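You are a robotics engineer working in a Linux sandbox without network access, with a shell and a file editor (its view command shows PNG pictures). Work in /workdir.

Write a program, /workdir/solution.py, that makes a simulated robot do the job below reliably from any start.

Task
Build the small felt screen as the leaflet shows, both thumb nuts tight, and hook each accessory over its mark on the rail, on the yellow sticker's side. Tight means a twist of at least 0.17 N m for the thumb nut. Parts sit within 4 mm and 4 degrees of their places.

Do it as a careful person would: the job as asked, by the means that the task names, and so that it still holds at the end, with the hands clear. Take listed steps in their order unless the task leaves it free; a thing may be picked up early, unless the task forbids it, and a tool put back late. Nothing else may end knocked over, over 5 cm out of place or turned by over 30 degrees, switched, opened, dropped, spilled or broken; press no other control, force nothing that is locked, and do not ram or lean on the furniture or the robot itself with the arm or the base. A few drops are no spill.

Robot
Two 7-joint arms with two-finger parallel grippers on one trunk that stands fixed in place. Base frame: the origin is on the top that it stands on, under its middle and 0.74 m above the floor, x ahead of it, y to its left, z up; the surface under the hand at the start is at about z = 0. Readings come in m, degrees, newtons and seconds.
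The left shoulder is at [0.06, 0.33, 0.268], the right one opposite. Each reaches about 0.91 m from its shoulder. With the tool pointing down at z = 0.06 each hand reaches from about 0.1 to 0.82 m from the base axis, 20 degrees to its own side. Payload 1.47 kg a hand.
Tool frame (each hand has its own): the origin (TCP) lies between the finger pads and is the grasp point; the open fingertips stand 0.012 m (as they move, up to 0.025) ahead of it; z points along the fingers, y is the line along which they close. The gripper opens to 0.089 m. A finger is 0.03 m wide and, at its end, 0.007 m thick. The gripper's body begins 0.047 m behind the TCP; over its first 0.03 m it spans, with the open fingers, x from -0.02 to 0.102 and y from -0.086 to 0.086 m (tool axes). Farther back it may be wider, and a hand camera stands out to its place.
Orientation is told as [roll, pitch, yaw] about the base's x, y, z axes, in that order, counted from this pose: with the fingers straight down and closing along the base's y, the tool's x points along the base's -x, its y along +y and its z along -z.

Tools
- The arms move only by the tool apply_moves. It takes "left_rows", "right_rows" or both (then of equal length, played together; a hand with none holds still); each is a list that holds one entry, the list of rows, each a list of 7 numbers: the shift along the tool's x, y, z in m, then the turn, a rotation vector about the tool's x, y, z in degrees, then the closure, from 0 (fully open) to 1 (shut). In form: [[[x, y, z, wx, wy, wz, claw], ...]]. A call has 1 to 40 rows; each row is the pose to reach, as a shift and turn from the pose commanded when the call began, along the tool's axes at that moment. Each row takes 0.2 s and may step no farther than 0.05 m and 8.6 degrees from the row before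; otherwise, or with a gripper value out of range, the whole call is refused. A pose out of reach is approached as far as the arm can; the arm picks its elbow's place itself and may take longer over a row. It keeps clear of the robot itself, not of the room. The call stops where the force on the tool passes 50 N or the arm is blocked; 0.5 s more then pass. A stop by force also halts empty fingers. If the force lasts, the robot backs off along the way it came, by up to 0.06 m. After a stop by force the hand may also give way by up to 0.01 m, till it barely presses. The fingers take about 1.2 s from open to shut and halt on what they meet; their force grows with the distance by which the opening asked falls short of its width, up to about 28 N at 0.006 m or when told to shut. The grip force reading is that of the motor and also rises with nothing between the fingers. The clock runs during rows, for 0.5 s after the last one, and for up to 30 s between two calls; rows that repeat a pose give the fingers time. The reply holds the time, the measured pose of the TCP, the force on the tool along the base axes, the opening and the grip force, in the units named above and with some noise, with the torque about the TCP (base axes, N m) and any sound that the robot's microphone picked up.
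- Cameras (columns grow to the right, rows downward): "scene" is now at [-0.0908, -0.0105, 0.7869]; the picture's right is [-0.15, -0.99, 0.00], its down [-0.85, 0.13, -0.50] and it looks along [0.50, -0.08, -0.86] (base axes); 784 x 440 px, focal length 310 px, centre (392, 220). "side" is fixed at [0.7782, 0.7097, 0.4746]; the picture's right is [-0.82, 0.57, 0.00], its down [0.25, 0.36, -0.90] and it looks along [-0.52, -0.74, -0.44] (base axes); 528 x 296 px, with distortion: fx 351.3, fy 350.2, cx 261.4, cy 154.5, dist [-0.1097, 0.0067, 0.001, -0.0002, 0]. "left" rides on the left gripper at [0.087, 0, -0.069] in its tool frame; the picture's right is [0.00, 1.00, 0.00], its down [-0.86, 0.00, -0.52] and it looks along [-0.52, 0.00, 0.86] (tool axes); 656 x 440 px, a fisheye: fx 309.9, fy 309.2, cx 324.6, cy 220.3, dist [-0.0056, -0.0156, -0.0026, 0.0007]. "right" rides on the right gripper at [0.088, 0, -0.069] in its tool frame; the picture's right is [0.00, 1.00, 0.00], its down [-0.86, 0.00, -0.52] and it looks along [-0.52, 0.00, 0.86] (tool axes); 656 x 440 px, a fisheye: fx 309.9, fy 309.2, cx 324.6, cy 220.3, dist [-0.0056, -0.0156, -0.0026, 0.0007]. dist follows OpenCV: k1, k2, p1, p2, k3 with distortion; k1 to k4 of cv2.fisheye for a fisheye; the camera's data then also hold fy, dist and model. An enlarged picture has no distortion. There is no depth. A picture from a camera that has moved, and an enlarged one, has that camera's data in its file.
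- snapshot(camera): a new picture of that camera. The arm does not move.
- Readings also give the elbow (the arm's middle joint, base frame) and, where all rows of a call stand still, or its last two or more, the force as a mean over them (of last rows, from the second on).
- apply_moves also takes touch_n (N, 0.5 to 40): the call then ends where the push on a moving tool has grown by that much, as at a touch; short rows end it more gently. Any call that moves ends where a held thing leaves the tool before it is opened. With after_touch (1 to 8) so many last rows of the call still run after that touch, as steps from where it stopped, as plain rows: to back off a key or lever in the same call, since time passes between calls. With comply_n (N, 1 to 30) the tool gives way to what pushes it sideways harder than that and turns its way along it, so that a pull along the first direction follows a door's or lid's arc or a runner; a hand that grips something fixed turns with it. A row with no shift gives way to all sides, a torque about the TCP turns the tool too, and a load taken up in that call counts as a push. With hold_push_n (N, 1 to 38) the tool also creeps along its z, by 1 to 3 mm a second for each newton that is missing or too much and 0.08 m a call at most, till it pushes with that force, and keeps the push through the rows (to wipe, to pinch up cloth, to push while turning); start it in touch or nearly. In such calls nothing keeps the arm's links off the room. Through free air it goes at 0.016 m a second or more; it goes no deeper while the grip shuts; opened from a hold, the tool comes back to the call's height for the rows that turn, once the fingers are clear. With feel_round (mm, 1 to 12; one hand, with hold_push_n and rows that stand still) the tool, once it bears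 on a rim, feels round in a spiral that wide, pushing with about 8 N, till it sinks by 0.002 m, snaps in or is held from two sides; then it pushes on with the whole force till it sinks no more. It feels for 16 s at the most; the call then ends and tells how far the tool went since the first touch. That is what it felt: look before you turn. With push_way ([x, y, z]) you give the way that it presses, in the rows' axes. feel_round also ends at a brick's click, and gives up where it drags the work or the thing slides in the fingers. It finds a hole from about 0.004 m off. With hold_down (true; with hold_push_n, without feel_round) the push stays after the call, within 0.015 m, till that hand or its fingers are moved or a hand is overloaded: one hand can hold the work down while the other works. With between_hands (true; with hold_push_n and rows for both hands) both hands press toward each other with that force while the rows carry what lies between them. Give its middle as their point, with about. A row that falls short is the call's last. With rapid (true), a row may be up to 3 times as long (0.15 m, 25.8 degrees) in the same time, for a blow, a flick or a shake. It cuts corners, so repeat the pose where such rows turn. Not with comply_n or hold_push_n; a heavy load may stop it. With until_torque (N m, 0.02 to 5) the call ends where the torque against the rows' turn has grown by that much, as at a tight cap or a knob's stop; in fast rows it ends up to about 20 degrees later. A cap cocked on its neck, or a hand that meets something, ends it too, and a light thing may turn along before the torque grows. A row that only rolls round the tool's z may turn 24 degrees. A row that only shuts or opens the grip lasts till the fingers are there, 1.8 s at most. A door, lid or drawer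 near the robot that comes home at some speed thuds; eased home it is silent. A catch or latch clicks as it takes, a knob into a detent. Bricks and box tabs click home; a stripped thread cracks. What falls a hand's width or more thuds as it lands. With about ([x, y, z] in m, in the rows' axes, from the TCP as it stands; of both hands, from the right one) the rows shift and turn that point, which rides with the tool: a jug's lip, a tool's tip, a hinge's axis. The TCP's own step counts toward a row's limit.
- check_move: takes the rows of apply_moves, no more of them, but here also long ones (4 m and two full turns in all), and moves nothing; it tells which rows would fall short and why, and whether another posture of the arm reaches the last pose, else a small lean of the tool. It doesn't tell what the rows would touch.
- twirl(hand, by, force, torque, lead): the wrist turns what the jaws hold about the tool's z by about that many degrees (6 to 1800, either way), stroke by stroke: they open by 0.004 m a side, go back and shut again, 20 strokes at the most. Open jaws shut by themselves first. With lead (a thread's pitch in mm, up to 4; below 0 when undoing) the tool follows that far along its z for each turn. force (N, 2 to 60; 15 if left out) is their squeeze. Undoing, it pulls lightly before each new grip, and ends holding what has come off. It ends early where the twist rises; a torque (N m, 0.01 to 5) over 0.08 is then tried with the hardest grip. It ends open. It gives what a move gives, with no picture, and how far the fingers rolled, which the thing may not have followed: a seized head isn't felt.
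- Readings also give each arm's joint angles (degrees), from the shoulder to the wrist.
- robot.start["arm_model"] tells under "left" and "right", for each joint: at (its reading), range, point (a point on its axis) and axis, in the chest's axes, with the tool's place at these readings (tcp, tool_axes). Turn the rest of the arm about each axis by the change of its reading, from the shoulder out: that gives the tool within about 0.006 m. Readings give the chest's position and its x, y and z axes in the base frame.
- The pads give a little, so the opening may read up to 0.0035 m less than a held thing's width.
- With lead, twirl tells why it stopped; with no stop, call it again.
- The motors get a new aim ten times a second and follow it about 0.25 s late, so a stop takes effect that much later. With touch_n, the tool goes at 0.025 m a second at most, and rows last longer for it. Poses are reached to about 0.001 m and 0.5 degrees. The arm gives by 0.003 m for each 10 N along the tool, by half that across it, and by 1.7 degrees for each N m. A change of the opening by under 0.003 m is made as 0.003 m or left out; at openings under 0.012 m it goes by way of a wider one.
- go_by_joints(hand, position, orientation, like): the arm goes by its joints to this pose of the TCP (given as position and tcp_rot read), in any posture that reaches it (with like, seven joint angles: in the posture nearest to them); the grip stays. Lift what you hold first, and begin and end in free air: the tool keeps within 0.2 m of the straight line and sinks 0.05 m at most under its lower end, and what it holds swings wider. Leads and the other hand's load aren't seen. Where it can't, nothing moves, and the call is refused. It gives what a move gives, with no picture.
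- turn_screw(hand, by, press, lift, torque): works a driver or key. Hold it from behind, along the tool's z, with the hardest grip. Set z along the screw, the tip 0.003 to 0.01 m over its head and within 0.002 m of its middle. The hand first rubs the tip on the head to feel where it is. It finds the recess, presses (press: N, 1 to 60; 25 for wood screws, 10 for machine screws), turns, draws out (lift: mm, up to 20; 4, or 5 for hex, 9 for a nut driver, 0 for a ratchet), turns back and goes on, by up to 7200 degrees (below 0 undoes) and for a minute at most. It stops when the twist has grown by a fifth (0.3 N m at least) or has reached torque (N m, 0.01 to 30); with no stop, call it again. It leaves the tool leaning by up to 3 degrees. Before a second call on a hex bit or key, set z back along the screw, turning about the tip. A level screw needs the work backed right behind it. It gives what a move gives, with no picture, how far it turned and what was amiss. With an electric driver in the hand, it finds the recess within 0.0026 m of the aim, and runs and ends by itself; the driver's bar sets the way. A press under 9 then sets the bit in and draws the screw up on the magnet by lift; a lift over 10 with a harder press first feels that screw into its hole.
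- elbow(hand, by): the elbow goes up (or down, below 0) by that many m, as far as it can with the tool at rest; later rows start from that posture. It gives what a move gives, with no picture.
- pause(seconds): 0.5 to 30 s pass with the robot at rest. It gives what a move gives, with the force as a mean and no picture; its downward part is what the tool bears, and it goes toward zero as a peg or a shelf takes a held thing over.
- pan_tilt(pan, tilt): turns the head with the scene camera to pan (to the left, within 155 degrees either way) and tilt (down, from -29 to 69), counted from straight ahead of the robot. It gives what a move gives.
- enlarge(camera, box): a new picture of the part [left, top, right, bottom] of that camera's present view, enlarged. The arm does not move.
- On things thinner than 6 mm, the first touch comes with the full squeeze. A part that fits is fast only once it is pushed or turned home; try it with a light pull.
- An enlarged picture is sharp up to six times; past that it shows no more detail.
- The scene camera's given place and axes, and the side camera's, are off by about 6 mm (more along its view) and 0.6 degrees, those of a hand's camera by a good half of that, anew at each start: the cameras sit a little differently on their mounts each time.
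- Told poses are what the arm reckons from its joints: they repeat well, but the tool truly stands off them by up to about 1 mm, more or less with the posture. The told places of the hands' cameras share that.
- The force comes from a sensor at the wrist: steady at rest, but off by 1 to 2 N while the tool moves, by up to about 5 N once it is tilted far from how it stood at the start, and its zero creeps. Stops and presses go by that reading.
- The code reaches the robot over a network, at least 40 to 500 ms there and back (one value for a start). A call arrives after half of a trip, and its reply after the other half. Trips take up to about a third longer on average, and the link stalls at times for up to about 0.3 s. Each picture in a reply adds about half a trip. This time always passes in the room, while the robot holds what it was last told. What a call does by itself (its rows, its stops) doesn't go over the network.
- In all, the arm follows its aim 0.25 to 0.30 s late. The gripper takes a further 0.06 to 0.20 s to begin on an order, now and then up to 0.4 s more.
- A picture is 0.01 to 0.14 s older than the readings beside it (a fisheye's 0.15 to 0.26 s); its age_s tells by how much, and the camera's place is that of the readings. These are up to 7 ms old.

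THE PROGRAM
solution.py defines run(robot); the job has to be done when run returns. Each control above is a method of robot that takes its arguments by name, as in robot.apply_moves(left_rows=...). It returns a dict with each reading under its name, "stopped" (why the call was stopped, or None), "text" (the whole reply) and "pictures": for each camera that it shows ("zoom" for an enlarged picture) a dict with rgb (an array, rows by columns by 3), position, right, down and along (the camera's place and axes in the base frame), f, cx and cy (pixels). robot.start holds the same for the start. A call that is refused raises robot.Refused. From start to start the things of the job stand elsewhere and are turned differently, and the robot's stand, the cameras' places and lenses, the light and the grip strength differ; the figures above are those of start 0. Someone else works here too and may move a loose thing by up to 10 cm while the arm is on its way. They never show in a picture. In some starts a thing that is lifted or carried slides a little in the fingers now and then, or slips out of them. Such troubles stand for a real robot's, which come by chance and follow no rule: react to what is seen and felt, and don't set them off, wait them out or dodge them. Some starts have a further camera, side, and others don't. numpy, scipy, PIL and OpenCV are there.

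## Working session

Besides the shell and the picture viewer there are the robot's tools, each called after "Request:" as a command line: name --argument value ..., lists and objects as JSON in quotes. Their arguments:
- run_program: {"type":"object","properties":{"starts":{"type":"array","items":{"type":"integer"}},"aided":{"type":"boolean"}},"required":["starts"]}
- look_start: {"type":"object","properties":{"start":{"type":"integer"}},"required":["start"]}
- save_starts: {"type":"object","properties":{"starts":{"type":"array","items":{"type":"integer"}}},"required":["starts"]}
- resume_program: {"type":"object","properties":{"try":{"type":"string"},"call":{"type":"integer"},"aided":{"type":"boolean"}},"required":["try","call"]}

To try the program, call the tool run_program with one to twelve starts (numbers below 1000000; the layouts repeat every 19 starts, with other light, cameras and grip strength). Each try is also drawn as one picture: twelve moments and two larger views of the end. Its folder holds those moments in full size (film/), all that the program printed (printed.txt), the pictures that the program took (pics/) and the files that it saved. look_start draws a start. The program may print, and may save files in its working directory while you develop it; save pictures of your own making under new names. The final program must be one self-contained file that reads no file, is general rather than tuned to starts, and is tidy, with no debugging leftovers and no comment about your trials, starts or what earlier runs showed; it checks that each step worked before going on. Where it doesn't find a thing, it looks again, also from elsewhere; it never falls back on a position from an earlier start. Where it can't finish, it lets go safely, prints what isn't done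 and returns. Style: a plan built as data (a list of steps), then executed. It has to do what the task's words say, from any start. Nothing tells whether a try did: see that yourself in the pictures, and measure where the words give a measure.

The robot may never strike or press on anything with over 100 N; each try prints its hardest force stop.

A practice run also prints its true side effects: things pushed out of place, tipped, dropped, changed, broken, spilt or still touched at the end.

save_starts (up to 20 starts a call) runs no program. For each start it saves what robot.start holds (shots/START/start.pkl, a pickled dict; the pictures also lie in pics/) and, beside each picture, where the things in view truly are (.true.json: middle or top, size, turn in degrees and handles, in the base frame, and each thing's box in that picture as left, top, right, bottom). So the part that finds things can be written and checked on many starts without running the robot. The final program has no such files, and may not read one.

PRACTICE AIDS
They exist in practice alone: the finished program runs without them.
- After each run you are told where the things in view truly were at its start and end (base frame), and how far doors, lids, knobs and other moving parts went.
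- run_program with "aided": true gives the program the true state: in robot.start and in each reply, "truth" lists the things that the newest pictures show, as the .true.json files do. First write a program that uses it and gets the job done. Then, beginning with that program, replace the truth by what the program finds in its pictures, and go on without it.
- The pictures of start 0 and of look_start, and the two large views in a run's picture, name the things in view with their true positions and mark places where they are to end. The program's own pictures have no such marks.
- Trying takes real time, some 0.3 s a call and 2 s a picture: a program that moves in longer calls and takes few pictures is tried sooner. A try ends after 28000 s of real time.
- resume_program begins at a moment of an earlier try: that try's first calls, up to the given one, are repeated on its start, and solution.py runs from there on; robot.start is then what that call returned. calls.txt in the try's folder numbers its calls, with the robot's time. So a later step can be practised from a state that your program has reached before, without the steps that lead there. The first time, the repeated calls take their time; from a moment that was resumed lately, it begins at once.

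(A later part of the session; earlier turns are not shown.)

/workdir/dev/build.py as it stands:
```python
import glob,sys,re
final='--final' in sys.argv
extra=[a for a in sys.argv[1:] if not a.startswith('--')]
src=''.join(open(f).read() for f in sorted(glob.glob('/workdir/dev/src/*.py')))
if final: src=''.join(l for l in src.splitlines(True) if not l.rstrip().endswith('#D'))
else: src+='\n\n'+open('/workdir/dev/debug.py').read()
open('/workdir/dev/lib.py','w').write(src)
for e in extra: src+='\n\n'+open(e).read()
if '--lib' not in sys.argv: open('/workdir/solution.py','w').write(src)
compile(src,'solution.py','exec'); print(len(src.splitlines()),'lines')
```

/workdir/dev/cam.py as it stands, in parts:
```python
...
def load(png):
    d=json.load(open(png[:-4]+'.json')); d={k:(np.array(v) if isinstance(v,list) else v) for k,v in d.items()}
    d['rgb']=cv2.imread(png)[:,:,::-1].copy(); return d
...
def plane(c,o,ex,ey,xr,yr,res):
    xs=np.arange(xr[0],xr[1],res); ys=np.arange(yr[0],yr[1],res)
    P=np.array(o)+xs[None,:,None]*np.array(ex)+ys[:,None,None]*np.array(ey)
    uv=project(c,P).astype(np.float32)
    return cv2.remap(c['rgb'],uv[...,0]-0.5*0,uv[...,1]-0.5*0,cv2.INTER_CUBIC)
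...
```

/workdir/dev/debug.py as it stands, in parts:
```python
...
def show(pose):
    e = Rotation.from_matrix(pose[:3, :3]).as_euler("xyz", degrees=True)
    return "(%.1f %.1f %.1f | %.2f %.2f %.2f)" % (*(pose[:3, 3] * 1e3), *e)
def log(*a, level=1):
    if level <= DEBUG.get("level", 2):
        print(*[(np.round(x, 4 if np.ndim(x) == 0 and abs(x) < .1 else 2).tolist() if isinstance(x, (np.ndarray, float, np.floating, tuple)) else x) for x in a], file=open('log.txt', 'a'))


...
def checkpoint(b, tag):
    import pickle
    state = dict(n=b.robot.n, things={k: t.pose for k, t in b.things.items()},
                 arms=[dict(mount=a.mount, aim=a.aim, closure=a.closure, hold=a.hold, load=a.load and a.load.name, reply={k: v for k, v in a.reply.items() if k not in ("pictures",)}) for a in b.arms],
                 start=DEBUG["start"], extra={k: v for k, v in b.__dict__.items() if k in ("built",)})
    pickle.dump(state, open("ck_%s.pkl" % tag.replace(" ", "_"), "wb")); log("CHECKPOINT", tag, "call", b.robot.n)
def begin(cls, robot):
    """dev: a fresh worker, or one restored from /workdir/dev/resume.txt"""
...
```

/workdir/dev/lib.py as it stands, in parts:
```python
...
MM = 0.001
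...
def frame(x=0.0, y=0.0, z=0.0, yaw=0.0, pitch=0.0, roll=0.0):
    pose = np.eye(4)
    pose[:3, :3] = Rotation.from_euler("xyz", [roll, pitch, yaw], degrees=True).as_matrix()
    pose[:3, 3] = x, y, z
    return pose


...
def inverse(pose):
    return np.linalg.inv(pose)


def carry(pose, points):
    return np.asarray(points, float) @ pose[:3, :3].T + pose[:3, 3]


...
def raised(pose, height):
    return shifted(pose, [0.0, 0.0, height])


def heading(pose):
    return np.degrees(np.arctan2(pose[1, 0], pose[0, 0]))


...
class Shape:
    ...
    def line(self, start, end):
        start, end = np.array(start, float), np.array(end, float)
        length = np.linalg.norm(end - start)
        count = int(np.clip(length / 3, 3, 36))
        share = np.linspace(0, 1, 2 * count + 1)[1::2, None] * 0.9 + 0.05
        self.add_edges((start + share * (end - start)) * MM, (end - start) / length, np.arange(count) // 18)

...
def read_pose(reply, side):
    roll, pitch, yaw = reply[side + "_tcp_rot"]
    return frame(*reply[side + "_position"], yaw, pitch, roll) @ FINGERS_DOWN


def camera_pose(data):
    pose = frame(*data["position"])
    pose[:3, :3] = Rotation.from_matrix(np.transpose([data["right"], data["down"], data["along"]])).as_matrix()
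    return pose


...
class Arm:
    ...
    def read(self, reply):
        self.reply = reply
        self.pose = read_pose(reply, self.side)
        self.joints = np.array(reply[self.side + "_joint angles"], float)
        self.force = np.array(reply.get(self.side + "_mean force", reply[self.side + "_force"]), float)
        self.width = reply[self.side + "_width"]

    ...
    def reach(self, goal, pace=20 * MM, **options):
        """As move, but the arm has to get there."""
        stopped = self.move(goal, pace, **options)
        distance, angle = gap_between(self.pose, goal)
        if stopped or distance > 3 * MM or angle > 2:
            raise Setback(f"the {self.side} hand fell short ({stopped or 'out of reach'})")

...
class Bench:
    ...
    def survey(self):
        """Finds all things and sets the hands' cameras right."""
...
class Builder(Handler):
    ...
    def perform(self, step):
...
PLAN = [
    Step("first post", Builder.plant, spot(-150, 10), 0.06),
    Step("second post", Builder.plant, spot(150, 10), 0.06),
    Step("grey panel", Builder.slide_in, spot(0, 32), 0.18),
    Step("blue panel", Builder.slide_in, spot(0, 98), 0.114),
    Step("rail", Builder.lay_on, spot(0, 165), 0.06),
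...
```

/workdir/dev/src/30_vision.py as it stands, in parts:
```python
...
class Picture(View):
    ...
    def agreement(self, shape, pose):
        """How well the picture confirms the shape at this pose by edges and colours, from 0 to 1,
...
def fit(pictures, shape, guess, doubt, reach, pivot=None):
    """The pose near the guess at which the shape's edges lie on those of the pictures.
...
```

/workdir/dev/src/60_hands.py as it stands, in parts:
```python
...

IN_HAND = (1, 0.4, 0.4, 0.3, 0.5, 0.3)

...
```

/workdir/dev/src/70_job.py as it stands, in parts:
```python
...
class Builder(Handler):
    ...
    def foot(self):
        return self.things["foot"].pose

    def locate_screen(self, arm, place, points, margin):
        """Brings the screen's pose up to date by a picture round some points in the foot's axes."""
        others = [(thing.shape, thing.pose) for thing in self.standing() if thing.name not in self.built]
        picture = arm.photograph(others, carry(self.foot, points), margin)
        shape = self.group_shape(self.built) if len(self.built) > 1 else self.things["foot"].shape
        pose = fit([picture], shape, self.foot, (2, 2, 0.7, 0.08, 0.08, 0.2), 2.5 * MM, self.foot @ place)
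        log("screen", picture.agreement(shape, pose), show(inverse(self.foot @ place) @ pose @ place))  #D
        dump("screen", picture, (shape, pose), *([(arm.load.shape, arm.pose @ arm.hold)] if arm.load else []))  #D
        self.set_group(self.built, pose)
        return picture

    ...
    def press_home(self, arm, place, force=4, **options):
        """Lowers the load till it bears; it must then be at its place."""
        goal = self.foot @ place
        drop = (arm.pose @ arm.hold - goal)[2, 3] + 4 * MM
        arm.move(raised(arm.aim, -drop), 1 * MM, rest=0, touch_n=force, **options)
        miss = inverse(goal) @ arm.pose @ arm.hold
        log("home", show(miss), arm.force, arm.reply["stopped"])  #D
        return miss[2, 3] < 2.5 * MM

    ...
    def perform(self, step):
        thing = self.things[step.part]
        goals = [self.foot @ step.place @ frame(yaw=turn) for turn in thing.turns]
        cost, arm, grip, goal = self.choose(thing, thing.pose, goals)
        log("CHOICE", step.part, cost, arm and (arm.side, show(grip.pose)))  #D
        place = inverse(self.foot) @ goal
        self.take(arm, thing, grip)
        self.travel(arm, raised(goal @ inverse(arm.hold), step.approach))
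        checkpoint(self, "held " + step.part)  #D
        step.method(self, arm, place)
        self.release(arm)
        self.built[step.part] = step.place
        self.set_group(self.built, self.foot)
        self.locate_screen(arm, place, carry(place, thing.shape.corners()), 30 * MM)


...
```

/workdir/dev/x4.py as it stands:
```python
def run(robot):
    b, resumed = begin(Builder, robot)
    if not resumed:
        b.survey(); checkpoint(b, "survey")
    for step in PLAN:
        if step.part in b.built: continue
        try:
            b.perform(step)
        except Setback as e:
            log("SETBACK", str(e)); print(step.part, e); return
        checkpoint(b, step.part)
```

```bash
cd /workdir && sed -i 's/cost, arm and (arm.side, show(grip.pose)))/cost, arm.side, show(grip.pose))/' dev/src/70_job.py && grep -E "CHECK|mount|pick out|match" runs/013_start0/log.txt | cut -c1-200; ls runs/013_start0/*.pkl; echo runs/013_start0/ck_survey.pkl > dev/resume.txt; python3 dev/build.py dev/x4.py
```

```text
pick out leaflet 1.190000057220459 (593.7 -26.7 0.0 | 0.03 0.01 -87.37)
pick out foot 1.4500000476837158 (313.7 3.5 0.0 | -0.00 0.02 -94.20)
pick out blue panel 1.4199999570846558 (373.2 -297.4 0.0 | 0.00 0.02 0.22)
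pick out post holder 0.20999999344348907 (441.4 -423.7 0.0 | -0.03 0.06 110.36)
pick out rail 1.7100000381469727 (409.8 -73.5 0.0 | -0.00 0.01 90.78)
pick out pen cup 0.9599999785423279 (529.3 350.3 0.0 | 0.01 0.00 102.23)
pick out card pocket 0.6499999761581421 (148.7 31.2 0.0 | 0.00 -0.00 35.91)
pick out clip dish 1.2000000476837158 (234.2 320.2 0.0 | -0.00 -0.00 -60.84)
pick out headset hook 1.9600000381469727 (526.0 284.2 0.0 | -0.01 0.02 -68.22)
pick out first nut 2.309999942779541 (163.2 136.2 0.0 | 0.00 0.00 0.00)
pick out second nut 1.909999966621399 (324.6 397.3 0.0 | 0.00 0.00 0.00)
match 0.699999988079071 (312.6 -4.5 3.2 | -0.02 -0.25 -94.38) moved (8.0 -0.5 3.2 | -0.02 -0.27 -0.18)
match 0.9800000190734863 (316.2 -3.2 2.4 | 0.03 0.05 -94.33) moved (6.5 3.0 2.4 | 0.03 0.03 -0.13)
match 0.9300000071525574 (316.8 0.3 2.1 | 0.29 -0.01 -94.30) moved (3.0 3.3 2.1 | 0.29 -0.03 -0.10)
match 0.8299999833106995 (312.8 -0.8 1.8 | 0.13 0.08 -94.39) moved (4.3 -0.6 1.8 | 0.13 0.06 -0.19)
match 0.9700000286102295 (316.1 -0.1 1.6 | 0.20 -0.15 -94.29) moved (3.4 2.6 1.6 | 0.20 -0.17 -0.09)
mount (0.0 -2.1 0.9 | 0.18 0.28 0.20) own [-0.05, 0.21, -0.25, 0.26, -0.05, -0.02, -0.05, -0.08, -0.18, -0.1, -0.0, 0.07, -0.05, -0.07, 0.36]
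match 0.8899999856948853 (316.0 4.2 0.9 | 0.10 0.28 -94.04) moved (-6.3 0.9 0.9 | 0.10 0.28 0.31)
match 0.5600000023841858 (307.5 -3.2 -0.4 | -0.11 0.08 -94.00) moved (1.7 -6.9 -0.4 | -0.11 0.08 0.35)
match 0.6299999952316284 (312.3 -8.5 -0.7 | 0.29 0.03 -94.20) moved (6.6 -1.8 -0.7 | 0.29 0.03 0.15)
match 0.75 (320.5 -4.2 0.1 | 0.53 -0.17 -94.22) moved (1.7 6.0 0.1 | 0.53 -0.17 0.13)
match 0.5400000214576721 (312.4 -7.8 -0.5 | 0.29 -0.13 -94.13) moved (6.0 -1.7 -0.5 | 0.29 -0.13 0.22)
mount (-1.2 3.9 2.7 | -0.38 -0.03 -0.06) own [0.02, 0.23, -0.09, 0.32, -0.09, 0.25, -0.04, -0.02, -0.07, -0.18, 0.1, -0.17, -0.12, -0.22, 0.08]
match 0.5899999737739563 (375.4 -300.8 0.8 | -0.01 -0.01 0.29) moved (2.2 -3.4 0.8 | -0.01 -0.03 0.07)
match 0.25 (436.1 -417.1 0.6 | -0.09 0.08 106.52) moved (8.1 2.7 0.6 | -0.05 0.03 -3.83)
match 0.5299999713897705 (409.8 -79.4 0.9 | -0.01 -0.03 90.99) moved (-5.9 0.0 0.9 | -0.01 -0.04 0.22)
match 0.32 (529.4 349.6 -0.6 | 0.01 0.01 97.56) moved (-0.7 0.1 -0.6 | -0.01 0.01 -4.67)
match 0.25 (147.9 25.4 -0.4 | 0.00 0.00 35.86) moved (-4.1 -4.2 -0.4 | 0.00 0.00 -0.05)
match 0.35 (234.3 313.2 -0.6 | 0.01 -0.01 -61.90) moved (6.1 -3.3 -0.6 | 0.01 -0.00 -1.07)
match 0.5699999928474426 (528.2 280.6 -0.2 | -0.06 0.03 -68.45) moved (4.2 0.7 -0.2 | -0.04 0.01 -0.23)
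match 0.5 (164.9 129.2 -0.5 | -0.00 0.01 -12.00) moved (1.7 -6.9 -0.5 | -0.00 0.01 -12.00)
match 0.38 (328.6 390.4 -0.9 | 0.01 0.00 -12.00) moved (4.0 -6.9 -0.9 | 0.00 0.00 -12.00)
CHECKPOINT survey call 78
runs/013_start0/ck_survey.pkl
1486 lines
```

Request:
resume_program --try "013_start0" --call 78

```text
start 0: the program ran to its end; ended at 442 s after 173 calls; force stops 0; side effects: none; picture: runs/014_start0/film.png
truly, at the start (base frame, m): screen foot middle [0.315, -0.002, 0.016], turned -94.0 degrees; grooved post middle [0.405, -0.431, 0.101], turned -70.0 degrees; grooved post middle [0.47, -0.407, 0.101], turned -70.0 degrees; grey felt panel middle [0.376, -0.324, 0.045], turned 0.0 degrees; blue felt panel middle [0.376, -0.276, 0.045], turned 0.0 degrees; top rail middle [0.411, -0.08, 0.007], turned -89.0 degrees; pen cup middle [0.554, 0.354, 0.047], turned 100.0 degrees; card pocket middle [0.16, 0.014, 0.034], turned 38.0 degrees; clip dish middle [0.216, 0.302, 0.027], turned -62.0 degrees; headset hook middle [0.507, 0.272, 0.037], turned -69.0 degrees; thumb nut middle [0.167, 0.129, 0.011], turned 93.0 degrees; thumb nut middle [0.331, 0.391, 0.011], turned 13.0 degrees; leaflet middle [0.592, -0.033, 0.133], turned -88.0 degrees; panel holder middle [0.376, -0.3, 0.014], turned -90.0 degrees; post holder middle [0.437, -0.419, 0.014], turned -70.0 degrees
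truly, at the end (base frame, m): screen foot middle [0.315, -0.002, 0.016], turned -94.0 degrees; grooved post middle [0.316, -0.153, 0.099], turned 86.0 degrees; grooved post middle [0.338, 0.146, 0.099], turned -94.0 degrees; grey felt panel middle [0.327, -0.003, 0.065], turned -94.0 degrees; blue felt panel middle [0.327, -0.004, 0.131], turned -94.0 degrees; top rail middle [0.411, -0.08, 0.007], turned -89.0 degrees; pen cup middle [0.554, 0.354, 0.047], turned 100.0 degrees; card pocket middle [0.16, 0.014, 0.034], turned 38.0 degrees; clip dish middle [0.216, 0.302, 0.027], turned -62.0 degrees; headset hook middle [0.507, 0.272, 0.037], turned -69.0 degrees; thumb nut middle [0.167, 0.129, 0.011], turned 93.0 degrees; thumb nut middle [0.331, 0.391, 0.011], turned 13.0 degrees; leaflet middle [0.592, -0.033, 0.133], turned -88.0 degrees; panel holder middle [0.376, -0.3, 0.014], turned -90.0 degrees; post holder middle [0.437, -0.419, 0.014], turned -70.0 degrees
rail the right hand fell short (stopped in row 6 (right hand): the held thing left the tool; the commanded pose is now the measured one)
```

```bash
cd /workdir && sed -i 's/def log(\*a, level=1):/def log(*a, level=1):\n    a = [float(x) if isinstance(x, np.floating) else x for x in a]/' dev/debug.py; grep -vE "^  (hop|play)|^travel" runs/014_start0/log.txt | cut -c1-200; tail -8 runs/014_start0/log.txt | cut -c1-260
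```

```text
CHOICE first post 3.58 right (0.0 0.0 151.2 | 180.00 0.00 -0.00)
match 0.8999999761581421 (470.2 -407.8 11.9 | 0.01 0.10 110.68) moved (-0.8 -0.4 -0.7 | 0.09 0.02 4.16)
last look [0.97, 0.88] (-0.1 -0.2 0.0 | 0.07 -0.03 0.06)
gripped first post 0.02 [-0.06, 0.05, 0.14]
CHECKPOINT held first post call 97
screen [0.66, 0.31] (-0.4 -1.1 0.2 | -0.03 -0.01 0.15)
hold [0.84, 0.49] (0.6 0.3 0.3 | 0.03 -0.20 -0.01)
screen [0.68, 0.31] (0.1 -0.2 -0.1 | -0.01 -0.01 -0.02)
hold [0.91, 0.54] (0.1 0.0 0.1 | -0.01 0.08 -0.02)
home (0.4 -0.2 0.2 | 0.03 -0.03 0.30) [0.1, -0.4, 0.4] stopped in row 28 (right hand): the force on the tool changed by as much as was asked; the commanded pose now lies on the row's line, as far alon
screen [0.8, 0.68] (0.1 -0.1 -0.2 | 0.07 0.06 -0.01)
CHECKPOINT first post call 108
CHOICE second post 0.0 right (0.0 0.0 151.2 | 180.00 0.00 180.00)
match 0.6899999976158142 (404.5 -431.3 11.8 | 0.00 0.03 111.53) moved (-4.6 -0.7 -0.7 | 0.08 -0.05 5.00)
last look [0.91, 0.87] (0.1 0.5 -0.3 | 0.05 0.03 -0.05)
gripped second post 0.02 [0.03, -0.07, 0.27]
CHECKPOINT held second post call 125
screen [0.96, 0.13] (0.6 -1.4 -1.0 | -0.01 0.02 -0.03)
hold [0.88, 0.48] (-1.0 -0.1 -0.6 | 0.05 -0.12 0.12)
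screen [0.96, 0.12] (0.1 -0.1 -0.8 | -0.01 0.02 -0.02)
hold [0.89, 0.53] (0.1 0.1 -0.8 | 0.02 0.19 0.16)
home (-0.6 -0.4 22.1 | 0.27 0.12 0.20) [0.2, 0.4, -1.0] stopped in row 5 (right hand): the force on the tool changed by as much as was asked; the commanded pose now lies on the row's line, as far alon
felt [0.0006, -0.0025, -0.0009]
home (0.5 0.4 2.0 | -0.13 0.72 0.11) [0.0, 2.6, 0.3] stopped in row 6 (right hand): the force on the tool changed by as much as was asked; the commanded pose now lies on the row's line, as far along a
screen [0.83, 0.44] (-0.1 -0.6 -0.1 | 0.04 0.07 -0.05)
CHECKPOINT second post call 141
CHOICE grey panel 0.0 right (0.0 0.0 67.0 | 180.00 0.00 -0.00)
match 0.7699999809265137 (376.2 -324.8 12.2 | -0.04 -0.11 -0.14) moved (0.7 0.0 -0.6 | -0.03 -0.10 -0.43)
last look [0.5, 0.38] (-0.0 -0.0 0.2 | 0.00 -0.00 0.20)
gripped grey panel 0.0064 [0.14, 0.0, -0.04]
CHECKPOINT held grey panel call 163
screen [0.99, 0.53] (-0.3 0.4 1.2 | -0.03 0.01 -0.02)
screen [0.96, 0.41] (0.0 0.3 -0.2 | 0.09 0.01 -0.07)
hold [0.19, 0.33] (-0.0 -0.1 -0.0 | 0.01 -0.00 -0.21)
peck [0, 0] at [-0.34, 0.24, -3.84] 0.11 [-0.01, 0.0, -0.01] False
peck [0, 0] at [0.6, 0.19, -3.13] 0.11 [0.06, -0.01, -0.02] False
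screen [0.95, 0.19] (-0.2 0.3 0.7 | -0.00 0.00 0.05)
home (-0.4 0.5 0.2 | -0.18 -0.21 -0.20) [0.1, 0.1, 0.4] stopped in row 10 (right hand): the force on the tool changed by as much as was asked; the commanded pose now lies on the row's line, as far alo
screen [0.79, 0.51] (-0.0 -0.1 0.3 | -0.02 -0.05 0.08)
CHECKPOINT grey panel call 180
CHOICE blue panel 0.0 left (0.0 0.0 67.0 | 180.00 0.00 180.00)
match 0.6800000071525574 (376.2 -276.0 12.3 | -0.04 0.00 0.04) moved (0.9 0.8 -0.5 | -0.03 0.02 -0.26)
last look [1.0, 0.41] (-0.0 -0.5 -0.0 | 0.01 -0.00 -0.14)
gripped blue panel 0.0064 [0.32, -0.1, -0.15]
CHECKPOINT held blue panel call 208
screen [0.94, 0.59] (-0.6 0.1 0.2 | -0.03 -0.15 -0.14)
screen [0.88, 0.42] (0.0 -0.0 0.1 | 0.04 -0.02 -0.02)
hold [0.32, 0.39] (-0.0 0.3 -0.0 | -0.04 -0.00 -0.02)
peck [0, 0] at [0.47, -0.01, -2.64] -0.24 [-0.01, 0.0, 0.02] False
peck [0, 0] at [0.2, -0.04, -3.71] 0.06 [-0.01, 0.03, 0.02] False
screen [1.0, 0.18] (0.2 -0.2 -0.4 | -0.01 0.02 -0.16)
home (0.2 -0.3 -1.0 | -0.10 0.10 -0.06) [-0.2, 0.7, 0.4] stopped in row 10 (left hand): the force on the tool changed by as much as was asked; the commanded pose now lies on the row's line, as far alo
screen [0.61, 0.8] (-0.2 -0.0 -0.3 | 0.08 0.02 -0.00)
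CHECKPOINT blue panel call 225
CHOICE rail 0.5 right (0.0 0.0 27.2 | 180.00 0.00 -0.00)
match 0.7900000214576721 (410.6 -79.3 0.4 | -0.01 -0.10 90.70) moved (0.1 -0.8 -0.5 | 0.00 -0.07 -0.29)
last look [0.72, 0.38] (0.9 -0.4 0.3 | 0.00 0.01 0.04)
gripped rail 0.02 [-0.21, 0.24, 0.21]
SETBACK the right hand fell short (stopped in row 6 (right hand): the held thing left the tool; the commanded pose is now the measured one)
  play right 2  (410.6 -79.7 59.7 | 180.00 0.10 90.80) [0.2, 0.3, 0.1] 0.0328 
last look [0.72, 0.38] (0.9 -0.4 0.3 | 0.00 0.01 0.04)
  play right 4 {'touch_n': 8} (410.9 -78.7 44.0 | 180.00 0.10 90.80) [-0.2, 0.2, 0.1] 0.0328 
  play right 6 {'touch_n': 8} (411.2 -78.8 28.3 | 180.00 0.10 90.80) [0.0, 0.0, 0.0] 0.0328 
  play right 3  (411.0 -78.7 28.3 | 180.00 0.10 90.80) [-0.21, 0.24, 0.21] 0.02 
gripped rail 0.02 [-0.21, 0.24, 0.21]
  play right 10  (410.7 -78.5 50.6 | 179.90 0.00 90.80) [-0.3, 0.2, -0.1] 0.0 stopped in row 6 (right hand): the held thing left the tool; the commanded pose is now the measured one
SETBACK the right hand fell short (stopped in row 6 (right hand): the held thing left the tool; the commanded pose is now the measured one)
```

```bash
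cd /workdir && cat > dev/x4.py <<'EOF'
def run(robot):
    b, resumed = begin(Builder, robot)
    if not resumed:
        b.survey(); checkpoint(b, "survey")
    for step in PLAN:
        for attempt in range(3):
            if step.part in b.built: break
            try:
                b.perform(step)
            except Setback as e:
                log("SETBACK", str(e)); print(step.part, e)
                for arm in b.arms:
                    if arm.load and arm.width < 2 * MM:
                        arm.load = None
                        arm.reach(raised(arm.pose, .05))
                    elif arm.load: return
        if step.part not in b.built: return
        checkpoint(b, step.part)
EOF
echo runs/014_start0/ck_blue_panel.pkl > dev/resume.txt; python3 dev/build.py dev/x4.py
cat > dev/lg.sh <<'EOF'
#!/bin/bash
# usage: lg.sh run [from-pattern]
f=$(ls -d /workdir/runs/$1*)/log.txt
grep -vE "^  (hop|play)|^travel" $f | sed -E 's/stopped in row ([0-9]+) \((left|right) hand\): /STOP\1 /; s/the force on the tool changed by as much as was asked.*/touch/; s/; the commanded pose is now the measured one//; s/, /,/g' | sed -n "/${2:-.}/,\$p" | cut -c1-${3:-220}
EOF
chmod +x dev/lg.sh
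```

```text
1494 lines
```

Request:
resume_program --try "014_start0" --call 225

```text
start 0: the program ran to its end; ended at 477 s after 48 calls; force stops 0; side effects: screen rail is still touched; picture: runs/015_start0/film.png
truly, at the start (base frame, m): screen foot middle [0.315, -0.002, 0.016], turned -94.0 degrees; grooved post middle [0.405, -0.431, 0.101], turned -70.0 degrees; grooved post middle [0.47, -0.407, 0.101], turned -70.0 degrees; grey felt panel middle [0.376, -0.324, 0.045], turned 0.0 degrees; blue felt panel middle [0.376, -0.276, 0.045], turned 0.0 degrees; top rail middle [0.411, -0.08, 0.007], turned -89.0 degrees; pen cup middle [0.554, 0.354, 0.047], turned 100.0 degrees; card pocket middle [0.16, 0.014, 0.034], turned 38.0 degrees; clip dish middle [0.216, 0.302, 0.027], turned -62.0 degrees; headset hook middle [0.507, 0.272, 0.037], turned -69.0 degrees; thumb nut middle [0.167, 0.129, 0.011], turned 93.0 degrees; thumb nut middle [0.331, 0.391, 0.011], turned 13.0 degrees; leaflet middle [0.592, -0.033, 0.133], turned -88.0 degrees; panel holder middle [0.376, -0.3, 0.014], turned -90.0 degrees; post holder middle [0.437, -0.419, 0.014], turned -70.0 degrees
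truly, at the end (base frame, m): screen foot middle [0.315, -0.002, 0.016], turned -94.0 degrees; grooved post middle [0.316, -0.153, 0.099], turned 86.0 degrees; grooved post middle [0.338, 0.146, 0.099], turned -94.0 degrees; grey felt panel middle [0.327, -0.004, 0.065], turned -94.0 degrees; blue felt panel middle [0.327, -0.005, 0.131], turned -94.0 degrees; top rail middle [0.327, -0.005, 0.172], turned -94.0 degrees; pen cup middle [0.554, 0.354, 0.047], turned 100.0 degrees; card pocket middle [0.16, 0.014, 0.034], turned 38.0 degrees; clip dish middle [0.216, 0.302, 0.027], turned -62.0 degrees; headset hook middle [0.507, 0.272, 0.037], turned -69.0 degrees; thumb nut middle [0.167, 0.129, 0.011], turned 93.0 degrees; thumb nut middle [0.331, 0.391, 0.011], turned 13.0 degrees; leaflet middle [0.592, -0.033, 0.133], turned -88.0 degrees; panel holder middle [0.376, -0.3, 0.014], turned -90.0 degrees
rail the rail sticks
```

```bash
cd /workdir && dev/lg.sh 015; tail -7 runs/015_start0/log.txt | cut -c1-150; ls runs/015_start0 | grep dbg | tr '\n' ' '
```

```text
CHECKPOINT first post call 225
CHECKPOINT second post call 225
CHECKPOINT grey panel call 225
CHECKPOINT blue panel call 225
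CHOICE rail 0.5 right (0.0 0.0 27.2 | 180.00 0.00 -0.00)
match 0.83 (410.4 -79.2 1.0 | -0.00 -0.02 90.68) moved (0.2 -0.6 0.1 | 0.01 0.01 -0.31)
last look [0.73,0.38] (-0.0 -0.7 0.3 | 0.00 0.01 0.09)
gripped rail 0.02 [-0.35,0.14,0.15]
CHECKPOINT held rail call 254
screen [0.67,0.5] (-0.3 -0.9 0.3 | 0.08 0.06 0.23)
screen [0.88,0.36] (0.1 -0.2 -0.7 | 0.08 -0.01 0.20)
hold [0.74,0.49] (0.8 -0.3 0.6 | 0.01 0.66 0.04)
peck [0,0] at [0.17,0.13,-4.1] -0.1 [-0.02,-0.01,-0.01] False
peck [0,0] at [0.49,0.54,-0.55] 1.17 [-0.35,0.0,-0.01] False
peck [1.8,0.0] at [1.47,0.16,-5.73] 0.17 [-0.03,-0.07,-0.02] False
screen [1.0,0.18] (-0.1 0.7 0.6 | 0.01 0.00 -0.12)
home (-0.1 0.1 3.0 | -0.17 -0.69 0.07) [0.0,0.5,-0.6] STOP16 touch
SETBACK the rail sticks
  play right 9 {'touch_n': 2.5} (328.4 -5.1 204.9 | -179.70 0.90 85.80) [-0.21, 0.31, -1.93] 0.02 
peck [1.8, 0.0] at [1.47, 0.16, -5.73] 0.17 [-0.03, -0.07, -0.02] False
screen [1.0, 0.18] (-0.1 0.7 0.6 | 0.01 0.00 -0.12)
  play right 4 {'touch_n': 5} (326.8 -5.4 206.6 | 179.70 -0.70 85.80) [-0.2, 0.4, -2.2] 0.02 
  play right 19 {'touch_n': 4} (326.9 -4.8 195.2 | 179.80 -1.20 85.90) [0.0, 0.5, -0.6] 0.02 stopped in row 16 (right hand): the force on the tool cha
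home (-0.1 0.1 3.0 | -0.17 -0.69 0.07) [0.0, 0.5, -0.6] stopped in row 16 (right hand): the force on the tool changed by as much as was asked; the com
SETBACK the rail sticks
dbg_001_match.jpg dbg_002_match.jpg dbg_003_last_look.jpg dbg_004_screen.jpg dbg_005_screen.jpg dbg_006_screen.jpg 
```

```bash
cd /workdir && python3 - <<'EOF'
p='dev/src/70_job.py'; s=open(p).read()
s=s.replace('''        pose = fit([picture], shape, self.foot, (2, 2, 0.7, 0.08, 0.08, 0.2), 2.5 * MM, self.foot @ place)
''','''        level = frame(*self.foot[:2, 3], 0, heading(self.foot))
        pose = fit([picture], shape, level, (2, 2, 0.6, 0.08, 0.08, 0.2), 2.5 * MM, level @ place)
''').replace("return miss[2, 3] < 2.5 * MM","return miss[2, 3] < 3.5 * MM")
s=s.replace('''        log("screen", picture.agreement(shape, pose), show(inverse(self.foot @ place) @ pose @ place))  #D''','''        log("screen", picture.agreement(shape, pose), show(inverse(self.foot @ place) @ pose @ place), "z", (pose @ place - place)[2, 3] * 1e3)  #D''')
open(p,'w').write(s)
p='dev/src/60_hands.py'; s=open(p).read()
s=s.replace('IN_HAND = (1, 0.4, 0.4, 0.3, 0.5, 0.3)','IN_HAND = (1, 0.4, 0.2, 0.3, 0.15, 0.3)')
open(p,'w').write(s)
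EOF
python3 dev/build.py dev/x4.py
```

```text
1495 lines
```

Request:
resume_program --try "014_start0" --call 225

```text
start 0: the program ran to its end; ended at 471 s after 42 calls; force stops 0; side effects: screen rail is still touched; picture: runs/016_start0/film.png
truly, at the start (base frame, m): screen foot middle [0.315, -0.002, 0.016], turned -94.0 degrees; grooved post middle [0.405, -0.431, 0.101], turned -70.0 degrees; grooved post middle [0.47, -0.407, 0.101], turned -70.0 degrees; grey felt panel middle [0.376, -0.324, 0.045], turned 0.0 degrees; blue felt panel middle [0.376, -0.276, 0.045], turned 0.0 degrees; top rail middle [0.411, -0.08, 0.007], turned -89.0 degrees; pen cup middle [0.554, 0.354, 0.047], turned 100.0 degrees; card pocket middle [0.16, 0.014, 0.034], turned 38.0 degrees; clip dish middle [0.216, 0.302, 0.027], turned -62.0 degrees; headset hook middle [0.507, 0.272, 0.037], turned -69.0 degrees; thumb nut middle [0.167, 0.129, 0.011], turned 93.0 degrees; thumb nut middle [0.331, 0.391, 0.011], turned 13.0 degrees; leaflet middle [0.592, -0.033, 0.133], turned -88.0 degrees; panel holder middle [0.376, -0.3, 0.014], turned -90.0 degrees; post holder middle [0.437, -0.419, 0.014], turned -70.0 degrees
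truly, at the end (base frame, m): screen foot middle [0.315, -0.002, 0.016], turned -94.0 degrees; grooved post middle [0.316, -0.153, 0.099], turned 86.0 degrees; grooved post middle [0.338, 0.147, 0.099], turned -94.0 degrees; grey felt panel middle [0.327, -0.003, 0.065], turned -94.0 degrees; blue felt panel middle [0.327, -0.004, 0.131], turned -95.0 degrees; top rail middle [0.327, -0.004, 0.172], turned -94.0 degrees; pen cup middle [0.554, 0.354, 0.047], turned 100.0 degrees; card pocket middle [0.16, 0.014, 0.034], turned 38.0 degrees; clip dish middle [0.216, 0.302, 0.027], turned -62.0 degrees; headset hook middle [0.507, 0.272, 0.037], turned -69.0 degrees; thumb nut middle [0.167, 0.129, 0.011], turned 93.0 degrees; thumb nut middle [0.331, 0.391, 0.011], turned 13.0 degrees; leaflet middle [0.592, -0.033, 0.133], turned -88.0 degrees; panel holder middle [0.376, -0.3, 0.014], turned -90.0 degrees
rail the rail sticks
```

```bash
cd /workdir && dev/lg.sh 016 CHOICE; tail -4 runs/016_start0/log.txt | cut -c1-150; cat dev/mont.py; python3 dev/mont.py 'runs/016_start0/dbg_00[3-6]*' 0 4 2 600
```

```text
CHOICE rail 0.5 right (0.0 0.0 27.2 | 180.00 0.00 -0.00)
match 0.83 (410.4 -79.3 0.5 | -0.00 -0.12 90.77) moved (0.2 -0.6 -0.4 | 0.01 -0.09 -0.22)
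last look [0.73,0.38] (1.0 -0.4 0.3 | 0.00 0.01 -0.02)
gripped rail 0.02 [-0.07,0.29,0.32]
CHECKPOINT held rail call 254
screen [0.59,0.48] (-0.1 -1.0 0.1 | 0.16 0.00 0.23) z 0.15
screen [0.86,0.35] (0.0 -0.0 -0.4 | 0.02 0.03 0.13) z -0.2
hold [0.63,0.49] (-0.5 -0.1 0.1 | 0.01 0.15 0.08)
peck [0,0] at [0.27,-0.17,-2.94] 0.11 [-0.03,-0.02,-0.01] False
peck [0,0] at [-0.11,0.13,-2.8] -0.05 [-0.03,-0.04,0.0] False
screen [1.0,0.18] (-0.5 0.5 0.7 | -0.08 -0.11 -0.05) z 0.45
home (0.1 0.3 5.6 | 0.30 0.13 0.00) [-0.1,0.3,-1.8] STOP13 touch
SETBACK the rail sticks
  play right 4 {'touch_n': 5} (326.9 -3.9 206.4 | -179.80 -0.00 85.60) [0.0, 0.6, -1.9] 0.02 
  play right 19 {'touch_n': 4} (327.2 -3.3 197.4 | -179.80 -0.00 85.60) [-0.1, 0.3, -1.8] 0.02 stopped in row 13 (right hand): the force on the tool c
home (0.1 0.3 5.6 | 0.30 0.13 0.00) [-0.1, 0.3, -1.8] stopped in row 13 (right hand): the force on the tool changed by as much as was asked; the comma
SETBACK the rail sticks
import cv2,numpy as np,glob,sys
pat,a,b,cols,size=sys.argv[1],int(sys.argv[2]),int(sys.argv[3]),int(sys.argv[4]),int(sys.argv[5])
g=float(sys.argv[6]) if len(sys.argv)>6 else 1
f=sorted(glob.glob(pat))[a:b]
ims=[]
for x in f:
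    im=cv2.imread(x); im=cv2.resize(im,(size,int(size*im.shape[0]/im.shape[1])),interpolation=cv2.INTER_AREA if size<im.shape[1] else cv2.INTER_CUBIC)
    im=(255*(im/255.)**g).astype(np.uint8)
    cv2.putText(im,x.split('/')[-1][:-4],(3,14),0,0.5,(0,255,255),1); ims.append(im)
h=max(i.shape[0] for i in ims); ims=[np.pad(i,((0,h-i.shape[0]),(0,0),(0,0))) for i in ims]
while len(ims)%cols: ims.append(ims[0]*0)
cv2.imwrite('/workdir/dev/t.png',np.vstack([np.hstack(ims[i:i+cols]) for i in range(0,len(ims),cols)]))
```

View /workdir/dev/t.png

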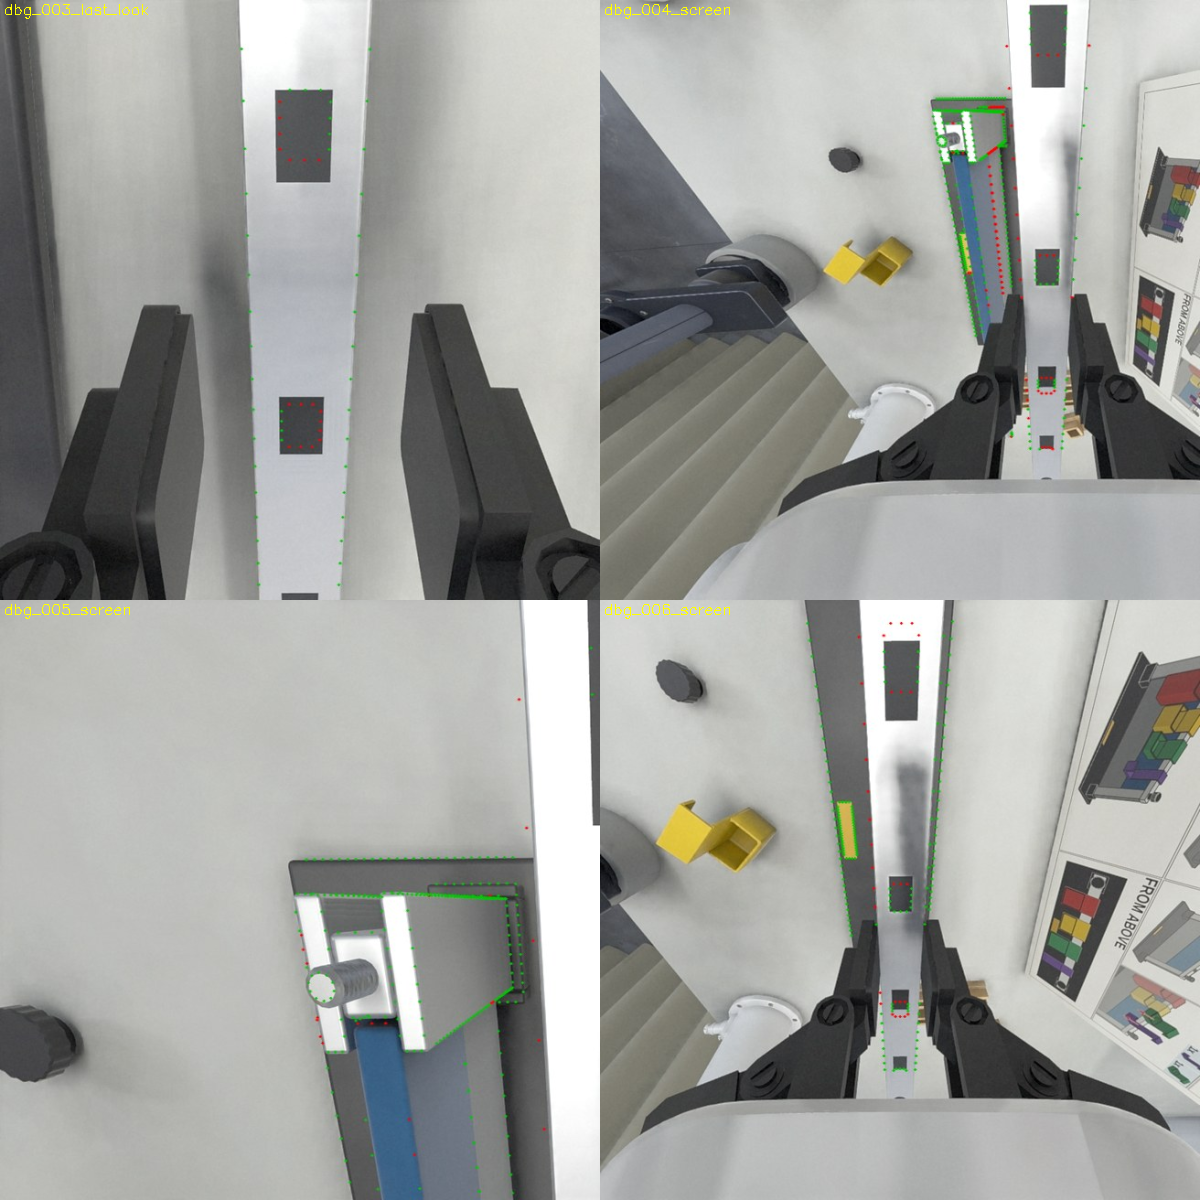

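```bash
cd /workdir && ls runs/016_start0/pics | tr '\n' ' '; cat dev/cam.py; grep -E "play" runs/016_start0/log.txt | tail -22 | cut -c1-130
```

```text
264_zoom.json 264_zoom.png 275_zoom.json 275_zoom.png 282_zoom.json 282_zoom.png 287_zoom.json 287_zoom.png 298_zoom.json 298_zoom.png 299_zoom.json 299_zoom.png 306_zoom.json 306_zoom.png import numpy as np, cv2, json, glob, pickle
def load(png):
    d=json.load(open(png[:-4]+'.json')); d={k:(np.array(v) if isinstance(v,list) else v) for k,v in d.items()}
    d['rgb']=cv2.imread(png)[:,:,::-1].copy(); return d
def project(c,P):
    P=np.asarray(P,float); q=(P-c['position'])@np.array([c['right'],c['down'],c['along']]).T
    x,y,z=q[...,0],q[...,1],q[...,2]
    fy=c.get('fy',c['f'])
    if c.get('model')=='fisheye':
        r=np.hypot(x,y)+1e-12; th=np.arctan2(r,z); k=c['dist']; t2=th*th
        td=th*(1+t2*(k[0]+t2*(k[1]+t2*(k[2]+t2*k[3]))))
        u,v=x/r*td,y/r*td
    else:
        u,v=x/z,y/z
        if c.get('model')=='radial':
            k=c['dist']; r2=u*u+v*v; s=1+k[0]*r2+k[1]*r2*r2
            u,v=u*s,v*s
    return np.stack([c['f']*u+c['cx'],fy*v+c['cy']],-1)
def plane(c,o,ex,ey,xr,yr,res):
    xs=np.arange(xr[0],xr[1],res); ys=np.arange(yr[0],yr[1],res)
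    P=np.array(o)+xs[None,:,None]*np.array(ex)+ys[:,None,None]*np.array(ey)
    uv=project(c,P).astype(np.float32)
    return cv2.remap(c['rgb'],uv[...,0]-0.5*0,uv[...,1]-0.5*0,cv2.INTER_CUBIC)
def truth(s):
    T={}
    for f in glob.glob(f'/workdir/shots/{s%19}/pics/*.true.json'):
        for t in json.load(open(f))['things']: T[(t['name'],tuple(t['centre']))]=t
    return list(T.values())
  play left 2  (195.4 706.6 399.7 | 180.00 -22.10 70.00) [0.6, 1.5, 0.1] 0.018 
  play right 3  (195.8 -705.7 399.6 | -179.90 -22.20 -70.00) [-0.47, 0.4, -0.3] 0.0328 
  play right 2  (359.1 -241.8 130.4 | 179.70 -0.10 90.90) [-0.1, 0.2, -0.1] 0.0328 
  play right 2  (328.5 51.9 213.0 | 179.90 -0.10 90.90) [-0.2, 0.2, 0.0] 0.0328 
  play right 2  (410.3 -80.3 59.1 | 179.90 -0.10 90.90) [0.3, 0.2, 0.0] 0.0328 
  play right 4 {'touch_n': 8} (410.5 -78.9 43.4 | 179.90 -0.10 90.90) [-0.1, 0.2, 0.1] 0.0328 
  play right 6 {'touch_n': 8} (410.7 -79.9 27.1 | 179.90 -0.10 90.90) [0.1, 0.2, 0.0] 0.0328 
  play right 3  (410.6 -78.8 27.3 | 179.90 -0.10 90.50) [-0.07, 0.29, 0.32] 0.02 
  play right 10  (410.5 -78.3 67.8 | 179.90 -0.10 90.40) [0.0, 0.2, -1.9] 0.02 
  play right 2  (327.1 -3.4 251.2 | 179.80 0.00 85.40) [0.0, 0.3, -1.8] 0.02 
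  play right 2  (382.9 72.6 259.4 | 179.80 0.00 85.40) [0.0, 0.2, -1.8] 0.02 
  play right 14  (327.3 -2.5 234.1 | -179.70 1.80 85.50) [0.0, 0.2, -2.0] 0.02 
  play right 8  (327.4 -2.5 221.2 | -179.70 1.90 85.50) [-0.2, 0.5, -2.0] 0.02 
  play right 8 {'touch_n': 2.5} (327.6 -2.3 216.0 | -179.70 1.80 85.50) [-0.1, 0.21, -1.89] 0.02 
  play right 3  (327.5 -2.5 211.7 | -179.70 1.90 85.50) [0.1, 0.4, -1.9] 0.02 
  play right 2  (328.8 -1.6 211.8 | -179.70 1.80 85.50) [-0.2, 0.3, -1.9] 0.02 
  play right 8 {'touch_n': 2.5} (328.7 -2.0 206.3 | -179.70 1.80 85.50) [-0.16, 0.25, -1.95] 0.02 
  play right 4 {'touch_n': 5} (326.9 -3.9 206.4 | -179.80 -0.00 85.60) [0.0, 0.6, -1.9] 0.02 
  play right 19 {'touch_n': 4} (327.2 -3.3 197.4 | -179.80 -0.00 85.60) [-0.1, 0.3, -1.8] 0.02 stopped in row 13 (right hand): the
```

```bash
cd /workdir && cat > dev/t5.py <<'EOF'
import sys; sys.path.insert(0,'/workdir/dev')
from cam import *
import pickle
from lib import *
st=pickle.load(open('runs/016_start0/ck_held_rail.pkl','rb'))
print(show(st['things']['rail']), show(st['arms'][0]['hold']))
lens=st['start']; nominal=inverse(read_pose(lens,'right'))@camera_pose(lens['pictures']['right'])
corr=inverse(nominal)@st['arms'][0]['mount']; print(show(corr))
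out=[]
for n in (264,275,282):
    c=load(f'runs/016_start0/pics/{n}_zoom.png')
    eye=camera_pose(c)
    P=st['things']['rail']
    im=plane(c,carry(P,(0,0,.014)),P[:3,0],P[:3,1],(-.18,.18),(-.025,.025),.00025)
    for x in range(-180,180,10): cv2.line(im,(int((x+180)*4),0),(int((x+180)*4),25 if x%50==0 else 10),(255,0,0),1)
    out.append(im)
    prof=im[92:108].mean((0,2)); g=np.abs(np.gradient(cv2.GaussianBlur(prof[None],(0,0),1)[0]))
    print(n,[round(i/4-180,1) for i in range(1,len(g)-1) if g[i]>6 and g[i]>=g[i-1] and g[i]>g[i+1]])
cv2.imwrite('dev/t.png',np.vstack(out)[:,:,::-1])
EOF
python3 dev/t5.py
```

```text
(410.8 -78.2 0.8 | -0.00 -0.11 90.75) (0.5 -0.0 26.5 | -179.90 0.01 -0.25)
(-1.2 3.9 2.7 | -0.38 -0.03 -0.06)
264 [-169.8, -160.0, -157.2, -151.2, -108.5, -91.8, -43.2, -27.0, -25.0, 19.2, 21.0, 37.2, 84.0, 85.8, 87.2, 101.8, 103.0, 143.8, 151.8, 162.5]
275 [-173.0, -158.0, -147.5, -139.5, -97.8, -81.8, -44.8]
282 [62.8, 95.2, 111.2, 153.2, 156.8, 161.2, 171.8, 174.5]
```

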